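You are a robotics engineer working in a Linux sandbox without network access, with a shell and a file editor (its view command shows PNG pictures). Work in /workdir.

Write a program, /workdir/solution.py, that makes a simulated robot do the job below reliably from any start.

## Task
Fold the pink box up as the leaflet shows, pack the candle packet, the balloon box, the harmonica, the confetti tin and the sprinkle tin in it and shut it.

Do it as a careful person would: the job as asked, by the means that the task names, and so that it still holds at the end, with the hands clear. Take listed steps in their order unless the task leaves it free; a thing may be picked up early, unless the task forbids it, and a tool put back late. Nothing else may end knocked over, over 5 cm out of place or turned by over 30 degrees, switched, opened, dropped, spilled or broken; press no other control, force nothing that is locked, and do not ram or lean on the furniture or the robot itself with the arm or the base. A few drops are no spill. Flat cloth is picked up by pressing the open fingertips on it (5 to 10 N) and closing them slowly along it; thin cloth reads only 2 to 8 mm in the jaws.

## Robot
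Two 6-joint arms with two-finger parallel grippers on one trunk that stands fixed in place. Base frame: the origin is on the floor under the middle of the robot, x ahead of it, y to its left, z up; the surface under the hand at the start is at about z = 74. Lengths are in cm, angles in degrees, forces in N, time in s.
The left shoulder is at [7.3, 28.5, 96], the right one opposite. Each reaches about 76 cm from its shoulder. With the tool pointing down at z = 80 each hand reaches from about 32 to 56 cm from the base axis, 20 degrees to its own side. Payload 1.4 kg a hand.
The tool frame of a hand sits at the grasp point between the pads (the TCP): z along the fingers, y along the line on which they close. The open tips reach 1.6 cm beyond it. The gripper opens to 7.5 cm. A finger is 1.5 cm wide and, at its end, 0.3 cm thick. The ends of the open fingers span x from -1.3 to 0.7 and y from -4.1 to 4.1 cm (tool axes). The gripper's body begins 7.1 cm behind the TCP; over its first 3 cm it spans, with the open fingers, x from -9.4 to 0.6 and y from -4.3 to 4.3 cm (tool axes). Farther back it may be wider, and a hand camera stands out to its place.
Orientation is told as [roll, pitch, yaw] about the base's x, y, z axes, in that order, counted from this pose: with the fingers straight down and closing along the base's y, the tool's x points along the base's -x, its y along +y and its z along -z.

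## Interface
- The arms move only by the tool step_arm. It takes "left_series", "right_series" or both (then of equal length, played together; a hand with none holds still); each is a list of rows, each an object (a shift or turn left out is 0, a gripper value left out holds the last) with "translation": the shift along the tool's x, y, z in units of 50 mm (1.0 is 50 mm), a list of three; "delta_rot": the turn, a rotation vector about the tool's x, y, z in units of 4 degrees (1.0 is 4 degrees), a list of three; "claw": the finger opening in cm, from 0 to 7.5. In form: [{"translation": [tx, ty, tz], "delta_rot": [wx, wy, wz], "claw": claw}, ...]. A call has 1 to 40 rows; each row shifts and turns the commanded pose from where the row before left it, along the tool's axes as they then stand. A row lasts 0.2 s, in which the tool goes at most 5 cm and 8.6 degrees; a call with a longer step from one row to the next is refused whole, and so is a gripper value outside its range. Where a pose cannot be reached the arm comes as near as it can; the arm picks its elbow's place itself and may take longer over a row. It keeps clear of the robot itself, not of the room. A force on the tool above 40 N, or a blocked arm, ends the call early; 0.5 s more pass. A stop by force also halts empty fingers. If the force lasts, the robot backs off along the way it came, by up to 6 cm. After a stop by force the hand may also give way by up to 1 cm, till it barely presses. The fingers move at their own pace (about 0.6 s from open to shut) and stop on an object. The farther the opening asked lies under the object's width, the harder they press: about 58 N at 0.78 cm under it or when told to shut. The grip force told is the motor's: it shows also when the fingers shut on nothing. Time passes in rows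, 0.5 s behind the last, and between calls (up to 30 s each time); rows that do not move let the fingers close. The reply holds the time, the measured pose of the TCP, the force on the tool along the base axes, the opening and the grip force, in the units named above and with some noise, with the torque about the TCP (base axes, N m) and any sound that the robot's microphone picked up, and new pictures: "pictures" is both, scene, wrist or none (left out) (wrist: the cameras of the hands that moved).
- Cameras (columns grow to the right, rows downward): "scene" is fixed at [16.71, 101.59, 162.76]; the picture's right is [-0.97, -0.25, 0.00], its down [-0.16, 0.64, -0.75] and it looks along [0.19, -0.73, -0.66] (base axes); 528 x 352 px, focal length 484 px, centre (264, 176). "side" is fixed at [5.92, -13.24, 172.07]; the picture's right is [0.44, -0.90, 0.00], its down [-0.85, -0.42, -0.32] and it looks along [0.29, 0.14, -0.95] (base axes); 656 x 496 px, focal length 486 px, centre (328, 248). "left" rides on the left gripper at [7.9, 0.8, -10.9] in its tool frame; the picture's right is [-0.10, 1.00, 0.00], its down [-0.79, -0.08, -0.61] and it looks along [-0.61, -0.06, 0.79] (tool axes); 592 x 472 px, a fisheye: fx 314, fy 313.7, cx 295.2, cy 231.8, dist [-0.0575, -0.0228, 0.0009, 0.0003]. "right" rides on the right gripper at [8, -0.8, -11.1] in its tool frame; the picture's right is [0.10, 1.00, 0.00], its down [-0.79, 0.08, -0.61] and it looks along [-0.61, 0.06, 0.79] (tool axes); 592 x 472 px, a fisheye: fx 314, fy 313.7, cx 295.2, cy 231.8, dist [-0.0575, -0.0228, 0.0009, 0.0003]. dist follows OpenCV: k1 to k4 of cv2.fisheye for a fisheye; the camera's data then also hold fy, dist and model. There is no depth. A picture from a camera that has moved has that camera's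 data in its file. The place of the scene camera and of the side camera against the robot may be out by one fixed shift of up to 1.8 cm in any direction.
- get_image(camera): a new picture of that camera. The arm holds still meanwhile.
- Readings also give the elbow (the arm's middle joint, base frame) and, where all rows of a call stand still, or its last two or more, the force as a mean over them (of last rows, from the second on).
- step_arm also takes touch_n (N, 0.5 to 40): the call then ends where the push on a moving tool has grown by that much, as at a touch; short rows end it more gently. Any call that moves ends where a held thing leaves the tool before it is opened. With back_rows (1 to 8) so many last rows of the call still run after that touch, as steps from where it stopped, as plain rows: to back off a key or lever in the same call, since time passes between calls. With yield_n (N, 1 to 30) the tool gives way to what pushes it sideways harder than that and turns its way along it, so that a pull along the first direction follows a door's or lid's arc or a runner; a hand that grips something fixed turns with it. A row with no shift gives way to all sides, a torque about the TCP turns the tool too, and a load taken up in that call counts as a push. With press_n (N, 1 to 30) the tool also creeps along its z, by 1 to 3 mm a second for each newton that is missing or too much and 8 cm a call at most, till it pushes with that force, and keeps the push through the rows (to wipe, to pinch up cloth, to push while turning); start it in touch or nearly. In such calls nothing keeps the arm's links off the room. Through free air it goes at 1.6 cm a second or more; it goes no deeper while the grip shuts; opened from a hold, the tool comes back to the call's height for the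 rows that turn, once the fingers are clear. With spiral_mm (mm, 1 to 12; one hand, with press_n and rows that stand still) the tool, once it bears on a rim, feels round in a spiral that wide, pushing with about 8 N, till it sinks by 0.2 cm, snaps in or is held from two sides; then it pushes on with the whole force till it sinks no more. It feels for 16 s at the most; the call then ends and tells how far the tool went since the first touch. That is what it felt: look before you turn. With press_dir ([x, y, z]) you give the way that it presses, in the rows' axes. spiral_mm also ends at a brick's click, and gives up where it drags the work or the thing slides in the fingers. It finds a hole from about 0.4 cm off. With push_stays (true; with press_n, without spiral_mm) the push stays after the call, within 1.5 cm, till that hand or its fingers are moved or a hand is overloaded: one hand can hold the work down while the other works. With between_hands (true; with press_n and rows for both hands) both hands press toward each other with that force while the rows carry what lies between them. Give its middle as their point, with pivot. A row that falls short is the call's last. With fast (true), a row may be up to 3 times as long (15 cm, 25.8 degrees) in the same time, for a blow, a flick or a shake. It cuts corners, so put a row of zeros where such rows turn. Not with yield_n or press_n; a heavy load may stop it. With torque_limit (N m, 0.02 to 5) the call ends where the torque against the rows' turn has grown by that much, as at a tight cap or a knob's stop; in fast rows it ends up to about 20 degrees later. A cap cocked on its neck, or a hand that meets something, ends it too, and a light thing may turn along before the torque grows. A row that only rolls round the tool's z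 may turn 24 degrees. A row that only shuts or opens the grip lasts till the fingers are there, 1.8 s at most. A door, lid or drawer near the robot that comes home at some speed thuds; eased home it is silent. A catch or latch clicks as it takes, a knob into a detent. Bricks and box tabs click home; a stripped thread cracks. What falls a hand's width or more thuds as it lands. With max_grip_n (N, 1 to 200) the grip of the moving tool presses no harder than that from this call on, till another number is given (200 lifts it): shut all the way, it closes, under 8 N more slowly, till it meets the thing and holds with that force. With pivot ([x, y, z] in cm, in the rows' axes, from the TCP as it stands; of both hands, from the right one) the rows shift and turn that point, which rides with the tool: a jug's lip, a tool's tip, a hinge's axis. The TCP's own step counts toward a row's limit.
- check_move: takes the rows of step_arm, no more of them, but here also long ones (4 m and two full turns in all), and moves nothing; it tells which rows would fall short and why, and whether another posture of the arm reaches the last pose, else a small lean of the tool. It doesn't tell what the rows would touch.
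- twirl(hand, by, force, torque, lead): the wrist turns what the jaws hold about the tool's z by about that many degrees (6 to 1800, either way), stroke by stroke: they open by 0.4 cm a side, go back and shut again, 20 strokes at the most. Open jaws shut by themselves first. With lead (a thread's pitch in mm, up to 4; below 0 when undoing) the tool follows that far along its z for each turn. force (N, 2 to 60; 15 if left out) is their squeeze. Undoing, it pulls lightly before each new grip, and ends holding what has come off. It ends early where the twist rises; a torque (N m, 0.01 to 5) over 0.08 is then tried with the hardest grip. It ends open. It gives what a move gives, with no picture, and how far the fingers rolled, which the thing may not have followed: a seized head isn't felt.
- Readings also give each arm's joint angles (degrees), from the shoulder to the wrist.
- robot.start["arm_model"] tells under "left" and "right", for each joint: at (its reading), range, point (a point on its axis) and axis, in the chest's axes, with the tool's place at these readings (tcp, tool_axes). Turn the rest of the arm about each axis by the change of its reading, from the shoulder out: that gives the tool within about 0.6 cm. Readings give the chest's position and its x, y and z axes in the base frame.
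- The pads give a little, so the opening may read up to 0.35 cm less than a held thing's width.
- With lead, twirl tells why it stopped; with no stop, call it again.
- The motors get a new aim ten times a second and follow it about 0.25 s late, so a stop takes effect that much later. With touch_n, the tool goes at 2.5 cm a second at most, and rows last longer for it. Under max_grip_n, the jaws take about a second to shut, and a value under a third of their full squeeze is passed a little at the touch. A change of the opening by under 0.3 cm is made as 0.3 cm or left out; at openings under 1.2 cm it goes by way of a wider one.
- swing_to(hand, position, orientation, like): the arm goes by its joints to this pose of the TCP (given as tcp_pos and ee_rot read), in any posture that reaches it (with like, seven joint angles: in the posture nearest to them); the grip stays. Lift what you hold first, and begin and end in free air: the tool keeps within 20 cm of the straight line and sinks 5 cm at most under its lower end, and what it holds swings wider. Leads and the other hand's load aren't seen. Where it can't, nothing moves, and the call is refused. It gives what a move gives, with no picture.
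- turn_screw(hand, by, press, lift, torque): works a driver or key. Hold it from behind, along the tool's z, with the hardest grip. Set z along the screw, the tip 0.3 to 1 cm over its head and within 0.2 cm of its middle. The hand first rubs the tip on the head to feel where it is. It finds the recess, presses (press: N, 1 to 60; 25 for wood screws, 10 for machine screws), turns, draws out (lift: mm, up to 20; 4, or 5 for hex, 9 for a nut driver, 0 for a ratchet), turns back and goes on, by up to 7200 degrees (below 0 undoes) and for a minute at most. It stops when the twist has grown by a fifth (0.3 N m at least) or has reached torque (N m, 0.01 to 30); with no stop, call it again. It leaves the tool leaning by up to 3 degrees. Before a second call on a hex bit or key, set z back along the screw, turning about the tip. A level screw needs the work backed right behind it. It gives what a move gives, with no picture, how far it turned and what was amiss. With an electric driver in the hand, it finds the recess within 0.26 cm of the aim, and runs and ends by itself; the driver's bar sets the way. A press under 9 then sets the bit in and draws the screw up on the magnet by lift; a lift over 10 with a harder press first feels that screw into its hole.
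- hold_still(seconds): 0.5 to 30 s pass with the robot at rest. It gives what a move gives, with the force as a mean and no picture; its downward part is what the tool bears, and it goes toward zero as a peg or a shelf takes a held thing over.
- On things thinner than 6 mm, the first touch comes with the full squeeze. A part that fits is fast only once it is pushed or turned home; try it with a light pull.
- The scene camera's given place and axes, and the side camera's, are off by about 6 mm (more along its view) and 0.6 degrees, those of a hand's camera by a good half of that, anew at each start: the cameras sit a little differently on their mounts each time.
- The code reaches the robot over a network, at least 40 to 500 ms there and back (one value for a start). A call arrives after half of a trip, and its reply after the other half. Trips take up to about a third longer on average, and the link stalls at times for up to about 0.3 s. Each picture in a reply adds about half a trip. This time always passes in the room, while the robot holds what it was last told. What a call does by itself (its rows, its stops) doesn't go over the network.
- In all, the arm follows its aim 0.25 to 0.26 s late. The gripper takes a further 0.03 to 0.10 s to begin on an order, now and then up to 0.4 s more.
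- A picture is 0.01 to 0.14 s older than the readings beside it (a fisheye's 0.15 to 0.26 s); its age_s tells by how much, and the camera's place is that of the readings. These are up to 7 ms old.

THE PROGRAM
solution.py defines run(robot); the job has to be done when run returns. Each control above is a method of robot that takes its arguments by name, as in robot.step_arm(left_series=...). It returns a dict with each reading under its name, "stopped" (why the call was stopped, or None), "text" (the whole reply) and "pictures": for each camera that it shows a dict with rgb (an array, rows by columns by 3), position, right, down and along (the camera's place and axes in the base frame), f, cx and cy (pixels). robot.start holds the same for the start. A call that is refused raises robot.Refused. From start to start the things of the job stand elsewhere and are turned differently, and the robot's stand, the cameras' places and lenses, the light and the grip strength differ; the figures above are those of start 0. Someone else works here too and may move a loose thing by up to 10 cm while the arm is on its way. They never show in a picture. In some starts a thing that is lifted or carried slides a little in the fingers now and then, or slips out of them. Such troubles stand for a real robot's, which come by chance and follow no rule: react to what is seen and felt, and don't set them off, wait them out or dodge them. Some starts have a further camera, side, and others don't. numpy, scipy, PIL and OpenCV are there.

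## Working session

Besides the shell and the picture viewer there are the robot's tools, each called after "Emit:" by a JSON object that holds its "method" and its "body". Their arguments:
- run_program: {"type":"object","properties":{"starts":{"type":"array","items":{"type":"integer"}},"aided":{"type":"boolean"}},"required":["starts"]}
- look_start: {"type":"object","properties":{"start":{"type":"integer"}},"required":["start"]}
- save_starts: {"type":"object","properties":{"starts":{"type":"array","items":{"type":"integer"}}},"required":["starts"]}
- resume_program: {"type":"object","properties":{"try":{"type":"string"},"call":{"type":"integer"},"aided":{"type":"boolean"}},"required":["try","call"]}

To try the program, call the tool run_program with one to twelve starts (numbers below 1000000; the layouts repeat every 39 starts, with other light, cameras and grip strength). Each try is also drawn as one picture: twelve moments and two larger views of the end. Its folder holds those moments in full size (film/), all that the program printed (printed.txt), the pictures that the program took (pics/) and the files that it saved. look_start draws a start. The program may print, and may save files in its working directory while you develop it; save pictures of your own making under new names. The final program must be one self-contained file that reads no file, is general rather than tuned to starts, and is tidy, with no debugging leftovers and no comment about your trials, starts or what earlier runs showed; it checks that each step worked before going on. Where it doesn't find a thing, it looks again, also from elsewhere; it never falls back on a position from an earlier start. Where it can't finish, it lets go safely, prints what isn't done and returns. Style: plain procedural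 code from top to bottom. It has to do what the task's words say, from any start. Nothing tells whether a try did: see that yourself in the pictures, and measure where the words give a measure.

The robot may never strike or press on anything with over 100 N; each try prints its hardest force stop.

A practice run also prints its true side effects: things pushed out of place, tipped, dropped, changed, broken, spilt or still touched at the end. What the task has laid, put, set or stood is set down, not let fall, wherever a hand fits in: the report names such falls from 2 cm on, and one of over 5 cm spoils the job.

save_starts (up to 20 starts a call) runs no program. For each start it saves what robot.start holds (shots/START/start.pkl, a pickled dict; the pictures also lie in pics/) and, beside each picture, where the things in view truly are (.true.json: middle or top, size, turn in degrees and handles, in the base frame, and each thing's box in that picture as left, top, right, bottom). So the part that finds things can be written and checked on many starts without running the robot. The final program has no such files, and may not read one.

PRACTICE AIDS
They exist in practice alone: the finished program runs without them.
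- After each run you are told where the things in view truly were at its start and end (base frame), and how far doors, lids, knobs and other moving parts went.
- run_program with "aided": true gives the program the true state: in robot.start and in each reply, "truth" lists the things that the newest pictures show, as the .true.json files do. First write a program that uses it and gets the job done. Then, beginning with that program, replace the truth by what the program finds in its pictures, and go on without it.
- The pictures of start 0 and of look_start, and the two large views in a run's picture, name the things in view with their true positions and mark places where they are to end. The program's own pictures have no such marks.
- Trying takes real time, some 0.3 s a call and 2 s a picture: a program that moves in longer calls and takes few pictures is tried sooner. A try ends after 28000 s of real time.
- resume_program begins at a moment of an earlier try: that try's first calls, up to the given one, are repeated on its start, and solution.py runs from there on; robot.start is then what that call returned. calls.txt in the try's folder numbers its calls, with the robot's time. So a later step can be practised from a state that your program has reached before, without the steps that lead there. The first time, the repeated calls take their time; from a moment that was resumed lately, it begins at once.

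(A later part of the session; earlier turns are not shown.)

```bash
cd /workdir && cat solution.py && wc -l dev/*.py tools/*.py
```

```text
import sys; sys.path.insert(0,'/workdir/dev')
from fold import *; from rec import Rec
import core
np.set_printoptions(precision=2,suppress=True,linewidth=160,legacy='1.25')
def run(robot):
    robot=Rec(robot);restore(robot,'032_start35/ear');follow()
    sync('left');sync('right')
    carry('sideL',39,16,0)
    if hasattr(core,'DRY'): S['ang']['front']=0
    save('mid')
    anchor(0,2,18);send();h='right';K=crease('front')
    f,l=pick(h,lambda f,l:[jaws(K,86,[0,8.8,0],f,3.75,l),jaws(K,100,polar(8.2,20),f,3.75,l),jaws(K,80,polar(7.8,95),f,3.75,l)]);print(f,l)
    def P(tag,e,p,F,a=0,**k):
        go(h,jaws(K,e,p,f,3.75,l),push=K[:3,:3]@(-polar(F[0],a)+polar(F[1],a+90)),point=tip(f,3.75),step=.5,**k)
        if tag: send();state(tag,*ROLL,h=h);print(put(inv(K)@where(h),tip(f,3.75)),K[:3,:3].T@S['now'][h+'_contact_force'])
    hop(h,jaws(K,86,[0,9,-.13],f,3.75,l),claw=7.5);P('down',86,[0,9,-.13],(0,-8),rows=2)
    P('',86,[0,8.3,-.13],(2,-8));P('push',86,[0,8.3,-.13],(9,-6),rows=3)
    for a,e in((4,89),(10,94),(20,98),(30,98),(45,92),(60,85),(80,80),(100,80)):
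        P(str(a),e,polar(8.3,a)-[0,0,.15+a/200],(7 if a<40 else 2,1.8),a)
    save('lift')
  120 dev/box.py
  211 dev/core.py
  108 dev/fold.py
   36 dev/kin.py
   19 dev/rec.py
   20 dev/vis0.py
   28 tools/avg.py
   31 tools/coll.py
   27 tools/coll2.py
   16 tools/coll3.py
   23 tools/common.py
   28 tools/dry.py
    9 tools/forces.py
   21 tools/geo.py
   30 tools/kin_check.py
   11 tools/lag.py
   11 tools/maps.py
   13 tools/mont.py
   18 tools/reach_front.py
   18 tools/stiff.py
   14 tools/summ.py
    9 tools/t1.py
   12 tools/t2.py
   57 tools/t3.py
   11 tools/t4.py
   12 tools/t5.py
   20 tools/t6.py
   37 tools/t7.py
  970 total
```

```bash
cd /workdir && cat dev/core.py
```

```text
import numpy as np,cv2,pickle
from box import *
HANDS=('left','right')
TABLE=74.
PLAY=np.array([.25,.75,.5,.45,.45,.45])
BACKLASH=np.array([-.15,-.05,0,0,-.05,-.05])
TIPS=np.array([[.62,-3.9,1.55],[.62,3.9,1.55]])
S={}
robot=None
def begin(r):
    global robot
    robot=r;S['now']=r.start;S['shots']=[];S['ang']={}
    for h in HANDS:
        q=read_q(h);S[h]=dict(off=np.zeros(6),mount=MOUNT[h],cmd=T_of(h,q),aim=T_of(h,q),lead=np.zeros(6),claw=7.5,way=np.zeros(6),tips=[])
def T_of(h,q): p,R=fk(h,q);return frame(R,p)
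def q_of(h,T): return ik(h,T[:3,3],T[:3,:3])
def read_q(h):
    q=ik(h,*pose(S['now'],h));j=joints(S['now'],h)
    return q if q is not None and np.abs(q-j).max()<.5 else j
def true_q(h): return read_q(h)+S[h]['off']+BACKLASH*S[h]['way']
def where(h): return T_of(h,true_q(h))
def gap(A,B): return np.linalg.norm(A[:3,3]-B[:3,3]),np.degrees(Ro.from_matrix(A[:3,:3].T@B[:3,:3]).magnitude())
def blend(A,B,s,about=(0,0,1.5)):
    R=A[:3,:3]@Ro.from_rotvec(s*Ro.from_matrix(A[:3,:3].T@B[:3,:3]).as_rotvec()).as_matrix()
    return frame(R,(1-s)*put(A,about)+s*put(B,about)-R@about)
def spread(A,goals,step,spin=5.):
    out=[]
    for B in goals:
        d,a=gap(A,B);n=max(1,int(np.ceil(max(d/step,a/spin))))
        out+=[blend(A,B,(i+1)/n) for i in range(n)];A=B
    return out
def sync(h):
    a=S[h];q=read_q(h);T=T_of(h,q)
    S['now']=robot.swing_to(hand=h,position=T[:3,3].tolist(),orientation=eul(T[:3,:3]).tolist(),like=np.insert(q,2,0).tolist())
    a['cmd']=T;a['lead']=np.zeros(6);a['aim']=T_of(h,q+a['off'])
def row(A,B):
    D=inv(A)@B
    return {'translation':(D[:3,3]/5).tolist(),'delta_rot':(np.degrees(Ro.from_matrix(D[:3,:3]).as_rotvec())/4).tolist()}
def play(paths,claws={},rest=1,**opts):
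    """Plays one pose per row for each hand, leading each joint by its friction."""
    n=max(len(p) for p in paths.values())+rest;rows={}
    for h,path in paths.items():
        a=S[h];q0=q_of(h,a['aim']);rows[h]=[];cl=claws.get(h)
        for i in range(n):
            T=path[min(i,len(path)-1)] if path else a['aim'];q=q_of(h,T)
            if margin(q)<0: raise RuntimeError(f'{h} cannot reach {np.round(T[:3,3],1)} {q}')
            a['lead']=np.clip(a['lead']+6*(q-q0),-PLAY,PLAY);q0=q
            C=T_of(h,q-a['off']+a['lead']*(1-BACKLASH/PLAY));rows[h].append(row(a['cmd'],C));a['cmd']=C;a['aim']=T
            c=cl[i] if np.ndim(cl) and i<len(cl) else cl if cl is not None and not np.ndim(cl) and i==0 else None
            if c is not None: rows[h][-1]['claw']=a['claw']=float(np.clip(c,0,7.5))
        a['way']=a['lead']/PLAY
    for i in range(0,n,40):
        k={h+'_series':r[i:i+40] for h,r in rows.items()}
        S['now']=robot.step_arm(**k,**opts)
        short=[v for k,v in S['now'].items() if 'out of reach' in k]
        if S['now']['stopped'] or short: raise RuntimeError(f"STOP {S['now']['stopped']} {short}")
    return True
def move(h,*goals,step=3.,claw=None,rest=1,**opts):
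    path=spread(S[h]['aim'],goals,step)
    if step>1 and len(path)>1: path[-1:]=[blend(path[-2],path[-1],s) for s in (.6,.9,1)]
    return play({h:path},{h:claw},rest,**opts)
def picture(c): return robot.get_image(camera=c)['pictures'][c]
def eye(h): return where(h)@S[h]['mount']
def shoot(h):
    pic=picture(h);B=S['box'];C,_,found,e=fit(pic,inv(B)@eye(h),{})
    rms=np.sqrt(np.mean(e**2)) if len(e) else 9
    if S[h]['claw']>7.4: S[h]['tips'].append(tip_pixels(pic,h))
    S[h]['lens']={k:v for k,v in pic.items() if k not in('rgb','pink')}
    if len(e)>70 and rms<1.1:
        P=np.concatenate([f[1] for f in found]);q=np.concatenate([f[2] for f in found]);n=np.concatenate([f[3] for f in found])
        S['shots'].append(dict(h=h,q=read_q(h)+BACKLASH*S[h]['way'],P=P[::2],px=q[::2],n=n[::2]))
    return len(e),round(float(rms),2)
def calibrate():
    B0=S['box'];shots=S['shots'];N=len(shots)
    def parts(x): return {h:(x[12*i:12*i+6],MOUNT[h]@frame(turn(x[12*i+9:12*i+12]),x[12*i+6:12*i+9])) for i,h in enumerate(HANDS)},B0@frame(rz(x[26]),[x[24],x[25],0])
    def res(x):
        arms,B=parts(x);o=[x[:24]/np.tile([2,2,2,2,2,3,.3,.3,.3,.4,.4,.4],2),x[24:27]/10]
        for s in shots:
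            off,M=arms[s['h']];C=inv(B)@T_of(s['h'],s['q']+off)@M
            o.append(((proj(S[s['h']]['lens'],C,s['P'])-s['px'])*s['n']).sum(1)/6)
        for h in HANDS:
            if S[h]['tips']: o.append((proj(S[h]['lens'],arms[h][1],TIPS)-np.median(S[h]['tips'],0)).ravel()/.7)
        return np.concatenate(o)
    r=least_squares(res,np.zeros(27));arms,S['box']=parts(r.x)
    for h in HANDS:
        a=S[h];q=q_of(h,a['aim'])-a['off'];a['off'],a['mount']=arms[h];a['aim']=T_of(h,q+a['off'])
    return r
def tool(az,lean=0,tilt=0,spin=0): return rz(az)@ry(-lean)@rx(tilt)@rz(spin)@DOWN
def bearing(h,p): return np.degrees(np.arctan2(p[1]+30*SG[h],p[0]-6))
def at(R,p,point=(0,0,1.55)): return frame(R,np.asarray(p,float)-R@np.asarray(point,float))
def park(h): move(h,frame(tool(0),[30,-38*SG[h],96]),step=3.4)
def survey():
    for h in HANDS: sync(h)
    park('right')
    for h in HANDS:
        for (x,y,z,lean,tilt,spin) in [(2,3,14,0,0,0),(0,0,8,10,25,55),(3,8,9,30,-25,-55),(0,-5,7,0,-25,50),(2,2,8,35,20,-20),(-3,3,8,5,10,-65)]:
            p=put(S['box'],[x,y,z])
            while margin(q_of(h,T:=frame(tool(bearing(h,p),lean,tilt,spin),p)))<8 and lean<70: lean+=5
            move(h,T,step=3.4,rest=2);print(h,lean,shoot(h))
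        r=calibrate();park(h)
    print(np.round(r.x,2),np.round(S['box'][:3,3],2),np.degrees(np.arctan2(S['box'][1,0],S['box'][0,0])))
def save(name):
    S['now']={k:v for k,v in S['now'].items() if k!='pictures'}
    S['n']=robot.n;pickle.dump(S,open(name+'.ck','wb'));print('CK',name,robot.n,S['now'].get('time_s'))
def restore(r,path):
    global robot
    robot=r;S.update(pickle.load(open('/workdir/runs/'+path+'.ck','rb')))
    r.n=S.get('n',0)
    if 'left_tcp_pos' in r.start:
        assert abs(r.start['time_s']-S['now']['time_s'])<.3,(r.start['time_s'],S['now']['time_s']);S['now']=r.start
def truth(): return {t['name'].replace('pink box ',''):t for t in S['now'].get('truth',[])}
def angs():
    short=lambda n:''.join(w[0] for w in n.split()) if ' ' in n else n
    return ' '.join(f"{short(n)}={t['now']:.0f}" for n,t in sorted(truth().items()) if 'now' in t and abs(t['now'])>.5)
def bpose():
    b=truth().get('pink box');return (b['centre'],b['yaw'],b['tilt']) if b else None
def rep(tag,h,pt=(0,0,1.6)):
    I=inv(S['box']);n=S['now']
    print(tag,'aim',put(I@S[h]['aim'],pt),'is',put(I@where(h),pt),'F',I[:3,:3]@n.get(h+'_mean force',n[h+'_contact_force']),n[h+'_grip_width'],angs(),bpose())
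def bx(R,p,pt=(0,0,1.6)): return S['box']@at(R,p,pt)
def byaw(): return np.degrees(np.arctan2(S['box'][1,0],S['box'][0,0]))

def chainlinks(h,q):
    g=SG[h];A=rz(g*q[0]);p2=np.array([6.,-30.*g,96.])+A@[2,0,0];B=A@ry(q[1]);p3=p2+B@[0,0,26.4];C=B@ry(q[2]-90);p4=p3+C@[24.5,0,6.]
    D=C@ry(q[3]);F=D@rz(-g*(q[4]-90))@rx(g*q[5])
    return [frame(C,p3),frame(D,p4),frame(F@T0,p4+D@[7.4,0,0]+F@[16.63,0,-4.4])]
BALLS=[np.array([(x,0,5+x/24,4.) for x in np.linspace(2,24.5,7)]),np.array([(7.4,0,5,4.3),(3.5,0,3,3.8),(7.4,0,0,4.2)]),
 np.array([(-4.4,0,-13,3.5),(-4.4,0,-10,3.5),*[(x,y,-8.5,2.2) for x in(-7.5,-4.4,-1.3) for y in(-3,3)],(8,0,-11.5,2.5),(4,0,-12,1.5),(-2,0,-4.5,2.5),(-.7,0,-1.5,1.3)])]
RADII=np.concatenate([b[:,3] for b in BALLS])
def balls(h,q): return np.concatenate([put(T,b[:,:3]) for T,b in zip(chainlinks(h,q),BALLS)])
def clearance(A,B): return float((np.linalg.norm(A[:,None]-B[None],axis=2)-RADII[:,None]-RADII[None]).min())
def other(h): return HANDS[h=='left']
def best_hold(h,spots,poses):
    O=[balls(other(h),q_of(other(h),T)) for T in poses];best=[]
    for p in spots:
        w=put(S['box'],[*p,.3])
        for lean in(0,15,30):
            for tilt in(-30,-15,0,15,30):
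                for spin in(-80,-40,0,40,80):
                    T=at(tool(bearing(h,w),lean,tilt,spin),w);q=q_of(h,T)
                    if margin(q)<10: continue
                    b=balls(h,q)
                    if (b[:-2,2]-RADII[:-2]).min()<TABLE+3 or (b[7:,0]-RADII[7:]).min()<18: continue
                    best.append((min(4,min(clearance(b,o) for o in O))-.02*(abs(lean)+abs(tilt))-.003*abs(spin),p,(lean,tilt,spin),T))
    best.sort(key=lambda t:-t[0]);print('hold',best[0][:3]);return best[0][3]
def shift(T,d): return frame(T[:3,:3],T[:3,3]+d)
def hold(h,T,depth=2.):
    move(h,shift(T,[0,0,9]),shift(T,[0,0,1.5]),claw=0);move(h,shift(T,[0,0,-depth]),step=.7)
def above(h,T,dz):
    """T raised by dz, leaning outward as far as the reach needs."""
    az=bearing(h,T[:3,3]);tip=put(T,[0,0,1.6])+[0,0,dz]
    for lean in range(0,60,3):
        U=at(rz(az)@ry(-lean)@rz(-az)@T[:3,:3],tip,(0,0,1.6));q=q_of(h,U)
        if q is not None and q[2]>35 and margin(q)>3: return U
    return shift(T,[0,0,dz])
def glide(h,T):
    """Rows that go to T in joint space."""
    a,b=q_of(h,S[h]['aim']),q_of(h,T);fine=[T_of(h,a+(b-a)*s) for s in np.linspace(0,1,21)]
    n=int(max(max(d/3.4,t/5.) for d,t in map(gap,fine,fine[1:]))*20)+1
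    return [T_of(h,a+(b-a)*s/n) for s in [*range(1,n),n-.4,n-.1,n]]
def travel(h,T,claw=None,**k): return play({h:glide(h,T)},{h:claw},**k)
def hold(h,T,depth=2.):
    travel(h,above(h,T,9),claw=0);move(h,shift(T,[0,0,1.5]));move(h,shift(T,[0,0,-depth]),step=.7)

STIFF=np.radians([80,80,80,10,10,10.])
def sag(h,T,force,point=(0,0,1.5)):
    """Joint deflection that a force exerted at a point of the tool takes."""
    J=jac(h,q_of(h,T));return J.T@np.r_[force,np.cross(T[:3,:3]@point,force)]/100/STIFF
def go(h,T=None,push=(0,0,0),claw=None,step=3.,rows=1,point=(0,0,1.5),joint=False):
    """Queues rows that take a hand to T, where it exerts the force push (base axes)."""
    a=S[h];A=a['aim'];T=A if T is None else T;s0=a.get('sag',np.zeros(6));qa,qb=q_of(h,A),q_of(h,T)
    if margin(qb)<0: raise RuntimeError(f'{h} cannot reach {np.round(T[:3,3],1)} {qb}')
    s1=sag(h,T,np.asarray(push,float),np.asarray(point,float))
    pose_at=(lambda s:T_of(h,qa+(qb-qa)*s)) if joint else (lambda s:blend(A,T,s))
    fine=[pose_at(s) for s in np.linspace(0,1,9)]
    n=max(rows,int(np.ceil(8*max(max(d/step,t/5.5) for d,t in map(gap,fine,fine[1:])))),int(np.ceil(np.abs(s1-s0).max()/2.5)))
    steps=[i/n for i in range(1,n+1)] if step<2 or n<3 else [*[i/n for i in range(1,n)],1-.4/n,1-.1/n,1]
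    c0=a['claw'];q0=qa+s0
    for s in steps:
        q=q_of(h,pose_at(s))
        if margin(q)<0: raise RuntimeError(f'{h} cannot pass {np.round(pose_at(s)[:3,3],1)} {q}')
        q=q+s0+(s1-s0)*s;a['lead']=np.clip(a['lead']+6*(q-q0),-PLAY,PLAY);q0=q
        C=T_of(h,q-a['off']+a['lead']*(1-BACKLASH/PLAY));d,t=gap(a['cmd'],C);k=int(max(d/4.9,t/8.4))+1;B=a['cmd']
        for i in range(k):
            X=blend(B,C,(i+1)/k,(0,0,0));a.setdefault('rows',[]).append(row(a['cmd'],X));a['cmd']=X
        if claw is not None: a['rows'][-1]['claw']=a['claw']=float(np.clip(claw if step>=2 else c0+(claw-c0)*s,0,7.5))
    a['aim'],a['sag'],a['way']=T,s1,a['lead']/PLAY
def wait(h,n=1): S[h].setdefault('rows',[]).extend({'translation':[0,0,0]} for _ in range(n))
def send(rest=1,**opts):
    rows={h:S[h].pop('rows') for h in HANDS if S[h].get('rows')};n=max(map(len,rows.values()))+rest
    for i in range(0,n,40):
        S['now']=robot.step_arm(**{h+'_series':(r+[{'translation':[0,0,0]}]*n)[i:min(n,i+40)] for h,r in rows.items()},**(opts if i+40>=n else {k:v for k,v in opts.items() if k!='pictures'}))
        short=[v for k,v in S['now'].items() if 'out of reach' in k]
        if S['now']['stopped'] or short:
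            print('STOP',str(S['now']['stopped'])[:75],str(short)[:150])
            for h in rows: S[h].update(cmd=T_of(h,read_q(h)),aim=where(h),sag=np.zeros(6),lead=np.zeros(6))
            return False
    return True
def bdir(v): return S['box'][:3,:3]@np.asarray(v,float)
def say(tag,h=None,pt=(0,0,1.6)):
    I=inv(S['box']);n=S['now'];b=bpose()
    print(tag,*([] if h is None else [put(I@where(h),pt),'F',(I[:3,:3]@n[h+'_contact_force']).round(0),n[h+'_grip_width'],n[h+'_grasp_force']]),angs(),*([] if not b else [put(I,b[0])[:2].round(1),round(b[1]-byaw())]))
def track():
    """Development: follows the box by the true state."""
    b=bpose()
    if b is None or (globals().get('DRY') and S.get('tracked')): return
    S['tracked']=globals().get('DRY')
    T=frame(rz(b[1]),[*b[0][:2],TABLE])
    if 'gauge' not in S: S['gauge']=S['box']@inv(T)
    S['box']=S['gauge']@T
def tang(n): return truth().get(n,{}).get('now',0)
```

```bash
cd /workdir && cat dev/fold.py && cat dev/box.py
```

```text
from core import *
import core
NAME={'sideL':'left side','sideR':'right side','fearL':'left front ear','fearR':'right front ear','bearL':'left back ear','bearR':'right back ear',
 'front':'front wall','top':'wall top','inner':'inner wall','back':'back wall','lid':'lid','flap':'lid flap','wingL':'left lid wing','wingR':'right lid wing'}
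def follow():
    t=truth();track()
    for n,m in NAME.items():
        if m in t: S['ang'][n]=t[m]['now']
def ang(n): return S['ang'].get(n,0.)
def state(tag,*names,h='left'):
    t=truth();n=S['now'];b=bpose()
    print(f"[{tag}",*[f"{k}={t[NAME[k]]['now']:.0f}" if NAME[k] in t else k+'?' for k in names],f"w{n[h+'_grip_width']:.1f} g{n[h+'_grasp_force']:.0f}",
      *([] if not b else ['b%.1f,%.1f,%.1f/%.0f/%.0f'%(*put(inv(S['box']),b[0]),b[1]-byaw(),b[2])]),end='] ')
def crease(n):
    """Frame of a crease: x along it, y out along the unfolded panel, z toward the inside."""
    par,p,a,_=PANELS[n];a=np.array([*a,0.])
    return S['box']@fold(S['ang'])[par]@frame(np.c_[a,np.cross([0,0,1],a),[0,0,1]],[*p,THICK/2])
def polar(r,a,off=0): a=np.radians(a);return np.array([0,r*np.cos(a)+off*np.sin(a),r*np.sin(a)-off*np.cos(a)])
def tip(flip,y=0): return np.array([-.2,y*flip,1.6])
def jaws(K,e,p,flip,y=0,lean=0): return K@at(rx(e-90)@ry(lean)@rz(90-90*flip)@DOWN,p,tip(flip,y))
def ease(h,T):
    q=q_of(h,T)
    return -99 if q is None else min(margin(q),3*((balls(h,q)[7:,0]-RADII[7:]).min()-17))
def hop(h,T,claw=None,dz=6.):
    """Goes to T from above."""
    top=max(S[h]['aim'][2,3],T[2,3]+dz,TABLE+9)
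    if top>S[h]['aim'][2,3]+.5: go(h,above(h,S[h]['aim'],top-S[h]['aim'][2,3]))
    go(h,above(h,T,top-T[2,3]),claw=claw,joint=True);go(h,shift(T,[0,0,1]));go(h,T,step=.6)
def raise_side(n,h='left',N=28):
    K=crease(n);flip=max((1,-1),key=lambda f:min(ease(h,jaws(K,e,[0,-2,0],f)) for e in(88,120)))
    def P(e,w,d,z=.07,N=N,lat=0,claw=-1,**k):
        go(h,jaws(K,e,[0,-d,z],flip,-w/2),push=K[:3,:3]@[0,-lat,-N],point=tip(flip,-w/2),claw=w if claw==-1 else claw,**k)
    hop(h,jaws(K,87,[0,-.9,1],flip,-2.8),claw=5.6);send(pictures='wrist')
    for k in range(9):
        follow();K=crease(n);th=ang(n)
        if th<4:
            P(86.5,5.6,.9,1,N=0,step=1);P(86.5,5.6,.9,N=0,step=.5);P(86.5,5.6,.9,step=.5,rows=4);send()
            P(86.5,4.7,.6,step=2,claw=0);send(rest=5,max_grip_n=12 if th<3 else 16);state('sq',n)
            w=S['now'][h+'_grip_width'];e=106 if th<3 else 118;P(e,w,.6,step=.4,claw=None);send();state('top',n)
            P(e,5.6,.6,1.5,N=0,step=1);send(max_grip_n=200);state('open',n);print();continue
        o=3.9*np.sin(np.radians(th));P(88,7.5,3.1,1.5,N=0,step=2);P(88,7.5,3.1,N=0,step=.5);P(88,7.5,3.1,step=.5,rows=4)
        P(88,2.65+3.9*np.cos(np.radians(th)),3.1,step=.5,rows=2,lat=3)
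        for a in th+np.array([.35,.7,1])*min(42,25+th):
            v=polar(3.9,a)[1:]+[2.8,-.27];D=np.linalg.norm(v);w=np.sqrt(D*D-o*o)-.15;phi=np.degrees(np.arctan2(v[1],v[0])-np.arcsin(o/D))
            P(90+phi,w,3.1,step=.9,lat=4)
        send();state('top',n);last=th>25
        if last:
            for w in np.arange(w-.6,2.4,-.6): phi*=.7;P(90+phi,w,3.1,step=.9,lat=4)
            send();state('slid',n)
        P(90+phi,7.5,3.1,step=.9,rows=4);P(90,7.5,3.1,1.5,N=0,step=1);send();state('open',n);print()
        if last: follow();return
def pinch_side(n,x=0,h='left',flip=None):
    K=crease(n);flip=flip or max((1,-1),key=lambda f:min(ease(h,jaws(K,e,[x,0,0],f)) for e in(80,112)))
    hop(h,jaws(K,90,[x,2.3,.6],flip),claw=5.6);go(h,jaws(K,90,[x,.4,.6],flip),claw=1.6,step=.4);go(h,jaws(K,90,[x,0,.6],flip),claw=0);wait(h,2)
    return flip
def let_go(n,flip,x=0,h='left'):
    K=crease(n);go(h,jaws(K,90,[x,1.8,.8],flip),claw=5,step=1,rows=3);go(h,jaws(K,90,[x,1.8,5.5],flip))
def sweep_ear(n,h='left',N=25):
    sx,sy=(-1 if n[-1]=='L' else 1),(-1 if n[0]=='f' else 1)
    def pose(az,w,flip,z=0):
        out=np.array([sx*np.cos(np.radians(az)),sy*np.sin(np.radians(az)),0]);K=S['box']@frame(np.c_[np.cross(out,[0,0,1]),out,[0,0,1]],[sx*(9.65-2.2),sy*(6.33-2.),.2+z])
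        return jaws(K,94,[0,0,0],flip,-w/2)
    flip=max((1,-1),key=lambda f:min(ease(h,pose(az,4,f)) for az in(38,100)))
    hop(h,pose(38,7.5,flip),claw=7.5);go(h,push=[0,0,-N],point=tip(flip,-3.75),step=.5,rows=3);send(pictures='wrist');state('in',n,'side'+n[-1])
    for az,w in((48,6.),(65,5.),(85,3.5),(100,2.),(100,.8)):
        go(h,pose(az,w,flip),push=[0,0,-N],point=tip(flip,-w/2),claw=w,step=.5);send();state(az,n,'side'+n[-1])
    go(h,pose(100,6,flip),push=[0,0,-N],point=tip(flip,-3),claw=6,step=.9,rows=3);go(h,pose(100,6,flip,1),step=1);go(h,pose(100,6,flip,7));send(pictures='wrist');state('out',n,'side'+n[-1]);print(flip);follow()
def carry(n,x,y,yaw,at_x=0,h='left'):
    f=pinch_side(n,at_x,h);send();S['box']=S['gauge']@frame(rz(yaw),[x,y,74]);K=crease(n)
    go(h,jaws(K,90,[at_x,0,.6],f),push=[0,0,-1],step=1.5)
    let_go(n,f,at_x,h);send(pictures='wrist');state('rest',n);follow();print()
def about(K,a,T): return K@frame(rx(a))@inv(K)@T
def brake(n,side,betas,h='left'):
    K=crease(side);C=crease(n);x=np.clip(put(inv(K),C[:3,3])[0],-2.5,2.5);lean=-np.sign(x)*35
    def poses(f): T=jaws(K,90,[x,0,.9],f,lean=lean);return [T,*[about(C,-b,T) for b in betas]]
    f=max((1,-1),key=lambda f:min(ease(h,T) for T in poses(f)));P=poses(f);print(f,[round(ease(h,T)) for T in P])
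    hop(h,jaws(K,90,[x,2.3,.9],f,lean=lean),claw=5.6);go(h,jaws(K,90,[x,.4,.9],f,lean=lean),claw=1.6,step=.4);go(h,P[0],claw=0);send(rest=3,pictures='wrist');state('pinch',side,n)
    for b,T in zip(betas,P[1:]):
        go(h,T,push=[0,0,-3],step=1.2);send();state(b,side,n,'top','inner')
    send_pics()
    for T in P[-2::-1]: go(h,T,step=1.5)
    go(h,jaws(K,90,[x,1.8,1],f,lean=lean),claw=5,step=1,rows=3);go(h,jaws(K,90,[x,1.8,7],f,lean=lean));send(pictures='wrist');state('rest',side,n,'top','inner');follow();print()
def send_pics(h='left'): wait(h);send(pictures='both')
ROLL=('front','top','inner','sideL','sideR','fearL','fearR')
def raise_front(h='left',x=0):
    K=crease('front');th=ang('front')+.5*ang('top')+.4*ang('inner');e=max(th+3,31);r=max(1.2,.95/np.sin(np.radians(th)))+.3
    J=lambda e,p,y=0:jaws(K,e,p+[x,0,0],-1,y,30)
    hop(h,J(e,polar(10,th,.9),1.5),claw=3);go(h,J(e,polar(r,th,.4),1.5),step=1);send(pictures='wrist');state('in',*ROLL)
    go(h,J(e,polar(r,th,.25),.8),claw=1.6,step=.4);go(h,J(e,polar(r,e)),claw=0);wait(h,2);send();state('shut',*ROLL);print()
    for a in(60,90,105,120):
        for b in np.linspace(e,a,4)[1:]: go(h,J(b,polar(r,b)),push=[0,0,-6],step=1.2)
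        e=a;send();state(a,*ROLL);print()
    for b in(105,90,75,60): go(h,J(b,polar(r,b)),step=1.2)
    go(h,claw=2);wait(h,2);go(h,J(60,polar(6,60)),step=1);send(pictures='wrist');state('rest',*ROLL);follow();print()
def strip(a,b,s): return polar(3.92,a)+polar(.67,(a+b)/2)+polar(s,b)
def pick(h,poses,leans=(0,15,30,-15,-30)):
    """The flip and lean at which a hand reaches all poses best."""
    def room(T):
        q=q_of(h,T)
        if q is None: return -99
        b=balls(h,q);return min(margin(q),q[2]-25,6*((b[7:,0]-RADII[7:]).min()-17),10*((b[:-2,2]-RADII[:-2]).min()-74.3))
    best=max((min(15,*[room(T) for T in poses(f,l)])-abs(l)/10,f,l) for f in(1,-1) for l in leans)
    if best[0]<3: print('!! room',h,best)
    return best[1:]
def anchor(x,y,N=15,h='left',e=130):
    K=S['box']@frame(rz(180),[x,y,THICK]);P=lambda f,l:[jaws(K,e,[0,0,.15],f,0,l)];f,l=pick(h,P)
    hop(h,P(f,l)[0],claw=0);go(h,push=[0,0,-N],step=.5,rows=3)
def lift_off(h,dz=8): go(h,step=1,rows=2);go(h,above(h,S[h]['aim'],dz))
import numpy as np,cv2
from scipy.spatial.transform import Rotation as Ro
from scipy.optimize import least_squares
from scipy.ndimage import map_coordinates
from kin import *
THICK=.26
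def mirror(half): return half+[(-x,y) for x,y in half[::-1]]
# name: parent, a point of the crease, its direction, outline
PANELS={'base':(None,(0,0),(1,0),mirror([(9.65,-6.65),(9.65,6.65)])),
 'front':('base',(0,-6.65),(-1,0),mirror([(9.75,-6.65),(9.75,-10.57)])),
 'top':('front',(0,-10.57),(-1,0),mirror([(9.35,-10.57),(9.35,-11.24)])),
 'inner':('top',(0,-11.24),(-1,0),mirror([(9.3,-11.24),(9.1,-14.95),(7.1,-14.95),(6.9,-15.28),(3.8,-15.28),(3.6,-14.95)])),
 'back':('base',(0,6.65),(1,0),mirror([(9.55,6.65),(9.55,10.57)])),
 'lid':('back',(0,10.57),(1,0),mirror([(9.1,10.57),(9.1,22.89)])),
 'flap':('lid',(0,22.89),(1,0),mirror([(8.45,22.89),(7.35,25.9)]))}
for s,k in ((-1,'L'),(1,'R')):
    m=lambda pts:[(s*x,y) for x,y in pts]
    PANELS['side'+k]=('base',(s*9.65,0),(0,-s),m([(9.65,-6.33),(13.55,-6.33),(13.55,6.33),(9.65,6.33)]))
    PANELS['fear'+k]=('side'+k,(0,-6.33),(-1,0),m([(9.95,-6.33),(9.95,-11.25),(12.4,-11.25),(13.35,-9.4),(13.35,-6.33)]))
    PANELS['bear'+k]=('side'+k,(0,6.33),(1,0),m([(9.9,6.33),(13.3,6.33),(13.3,8.9),(12.3,10.85),(9.9,10.85)]))
    PANELS['wing'+k]=('lid',(s*9.22,0),(0,-s),m([(9.1,11.1),(10.2,11.7),(11.3,13.),(12.1,14.7),(12.1,21.05),(9.1,22.2)]))
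def frame(R=np.eye(3),p=(0,0,0)):
    T=np.eye(4);T[:3,:3]=R;T[:3,3]=p;return T
def put(T,P): return np.asarray(P,float)@T[:3,:3].T+T[:3,3]
def inv(T): return frame(T[:3,:3].T,-T[:3,:3].T@T[:3,3])
def turn(v): return Ro.from_rotvec(np.radians(v)).as_matrix()
def fold(ang):
    T={}
    for n,(par,p,a,_) in PANELS.items():
        if par is None: T[n]=np.eye(4);continue
        R=turn(np.array([*a,0])*ang.get(n,0.));p=np.array([*p,THICK/2]);T[n]=T[par]@frame(R,p-R@p)
    return T
def proj(pic,T,P):
    d=(P-T[:3,3])@T[:3,:3]
    x,y,z=d[...,0],d[...,1],d[...,2]
    if pic.get('model')=='fisheye':
        r=np.hypot(x,y)+1e-9; t=np.minimum(np.arctan2(r,z),1.45); k=pic['dist']
        td=t*(1+k[0]*t**2+k[1]*t**4+k[2]*t**6+k[3]*t**8)
        return np.stack([pic['cx']+pic['f']*td*x/r,pic['cy']+pic['fy']*td*y/r],-1)
    return np.stack([pic['cx']+pic['f']*x/z,pic['cy']+pic['f']*y/z],-1)
def rays(pic,q):
    q=np.asarray(q,float);x=(q[...,0]-pic['cx'])/pic['f'];y=(q[...,1]-pic['cy'])/pic.get('fy',pic['f'])
    if pic.get('model')!='fisheye': return np.stack([x,y,np.ones_like(x)],-1)
    r=np.hypot(x,y)+1e-9;t=r.copy();k=pic['dist']
    for _ in range(12): t=r/(1+k[0]*t**2+k[1]*t**4+k[2]*t**6+k[3]*t**8);t=np.minimum(t,1.45)
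    return np.stack([np.sin(t)*x/r,np.sin(t)*y/r,np.cos(t)],-1)
def cam(pic):
    u,_,v=np.linalg.svd(np.array([pic['right'],pic['down'],pic['along']],float).T)
    return frame(u@v,pic['position'])
def rim():
    out={}
    for n,(_,_,_,poly) in PANELS.items():
        poly=np.array(poly);area=np.sum(poly[:,0]*np.roll(poly[:,1],-1)-poly[:,1]*np.roll(poly[:,0],-1))
        if area<0: poly=poly[::-1]
        P=[];D=[];ring=[]
        for a,b in zip(poly,np.roll(poly,-1,0)):
            l=np.linalg.norm(b-a);k=max(1,int(l/.45))
            ring+=[a+(b-a)*i/k for i in range(k)]
            if l>1: P+=[a+(b-a)*(i+.5)/k for i in range(k)];D+=[(b-a)/l]*k
        out[n]=(np.array(ring),np.array(P),np.array(D))
    return out
RIM=rim()
def lift(P,z): return np.c_[P,np.full(len(P),z)]
def silhouette(pic,C,F):
    mask=np.zeros(pic['rgb'].shape[:2],np.uint8)
    for n,(ring,_,_) in RIM.items():
        for z in (0,THICK/2,THICK):
            cv2.fillPoly(mask,[np.round(proj(pic,C,put(F[n],lift(ring,z)))*16).astype(np.int32)],1,shift=4)
    return mask
def pinkness(rgb):
    f=cv2.GaussianBlur(rgb.astype(np.float32),(0,0),.8)
    return f[...,0]-f[...,1]
def edges(pic,C,ang,w):
    """Silhouette points of the model with the pink edge found across each."""
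    F=fold(ang);mask=silhouette(pic,C,F);f=pic.setdefault('pink',pinkness(pic['rgb']));out=[]
    for name,(_,P,D) in RIM.items():
        P3=lift(P,THICK);D3=lift(D,0);N3=np.c_[D[:,1],-D[:,0],np.zeros(len(P))];c=put(inv(F[name]),C[:3,3])
        P3[(((c-P3)*N3).sum(1)>0)==(c[2]>0),2]=0.
        at=lambda X:proj(pic,C,put(F[name],X))
        q=at(P3);t=at(P3+.1*D3)-q;t/=np.linalg.norm(t,axis=1)[:,None]+1e-9;n=np.c_[t[:,1],-t[:,0]]
        sm=lambda d:map_coordinates(mask,(q+d*n).T[::-1],order=0,cval=1)
        a,b=(sm(3)|sm(6)),(sm(-3)|sm(-6));n[a>b]*=-1;use=a!=b
        s=np.arange(-w-4,w+4.01,.5);xy=q[:,None]+s[None,:,None]*n[:,None]
        v=map_coordinates(f,[xy[...,1],xy[...,0]],order=1)
        g=(v[:,:-4]-v[:,4:])[:,5:-5];k=np.clip(g.argmax(1),1,g.shape[1]-2);i=np.arange(len(P))
        d=np.minimum(g[i,k-1]-2*g[i,k]+g[i,k+1],-1e-3);off=s[k+7]+.5*np.clip(.5*(g[i,k-1]-g[i,k+1])/d,-1,1)
        ok=use&(v[i,k+1]>15)&(v[i,k+13]<-10)
        if ok.any(): out.append((name,P3[ok],(q+off[:,None]*n)[ok],n[ok]))
    return out
def nudge(C,x): return frame(turn(x[3:6])@C[:3,:3],C[:3,3]+x[:3])
def misfit(pic,C,ang,found):
    F=fold(ang)
    return np.concatenate([((proj(pic,C,put(F[name],P))-q)*n).sum(1) for name,P,q,n in found]+[np.zeros(0)])
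def fit(pic,C,ang,free={},widths=(25,20,12,6,4,3),sp=2.,sr=4.):
    x=np.zeros(6+len(free));sig=np.r_[[sp]*3,[sr]*3,list(free.values())]
    cur=lambda x:(nudge(C,x),{**ang,**{n:ang.get(n,0)+v for n,v in zip(free,x[6:])}})
    for w in widths:
        found=edges(pic,*cur(x),w)
        r=least_squares(lambda x:np.r_[misfit(pic,*cur(x),found),2*x/sig],x,loss='soft_l1',f_scale=w/6);x=r.x
    e=misfit(pic,*cur(x),found)
    return (*cur(x),found,e)
def draw(pic,C,ang,found=()):
    im=pic['rgb'].copy();F=fold(ang)
    for n,(ring,_,_) in RIM.items():
        cv2.polylines(im,[np.round(proj(pic,C,put(F[n],lift(ring,THICK/2)))*16).astype(np.int32)],True,(0,0,255),1,cv2.LINE_AA,4)
    for _,_,q,_ in found:
        for a in q: cv2.circle(im,tuple(int(round(v)) for v in a),1,(255,255,0),-1)
    return im
MOUNT={h:frame(np.linalg.qr(np.array([[.098*g,.995,0],[-.788,.078*g,-.611],[-.609,.06*g,.791]]).T)[0],(8.03,-.78*g,-11.05)) for h,g in SG.items()}
for h in SG:
    R=MOUNT[h][:3,:3];R*=np.sign([R[1,0],-R[0,1],R[2,2]])
def tip_pixels(pic,h):
    g=cv2.GaussianBlur(pic['rgb'].astype(np.float32).max(2),(0,0),.7);out=[]
    for cx,cy in {'left':[(217,197),(378,185)],'right':[(213,186),(374,198)]}[h]:
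        w=cv2.resize(g[cy-24:cy+40,cx-32:cx+32],None,fx=4,fy=4,interpolation=cv2.INTER_CUBIC)
        dark=np.percentile(w[200:],15);m=w<(dark+np.median(w[:120]))/2
        n,lab,st,_=cv2.connectedComponentsWithStats(m.astype(np.uint8));k=1+st[1:,4].argmax()
        v,u=np.nonzero(lab==k);top=v<v.min()+12
        out.append([cx-32+(u[top].mean()+.5)/4-.5,cy-24+(v[top].mean()+.5)/4-.5])
    return np.array(out)
```

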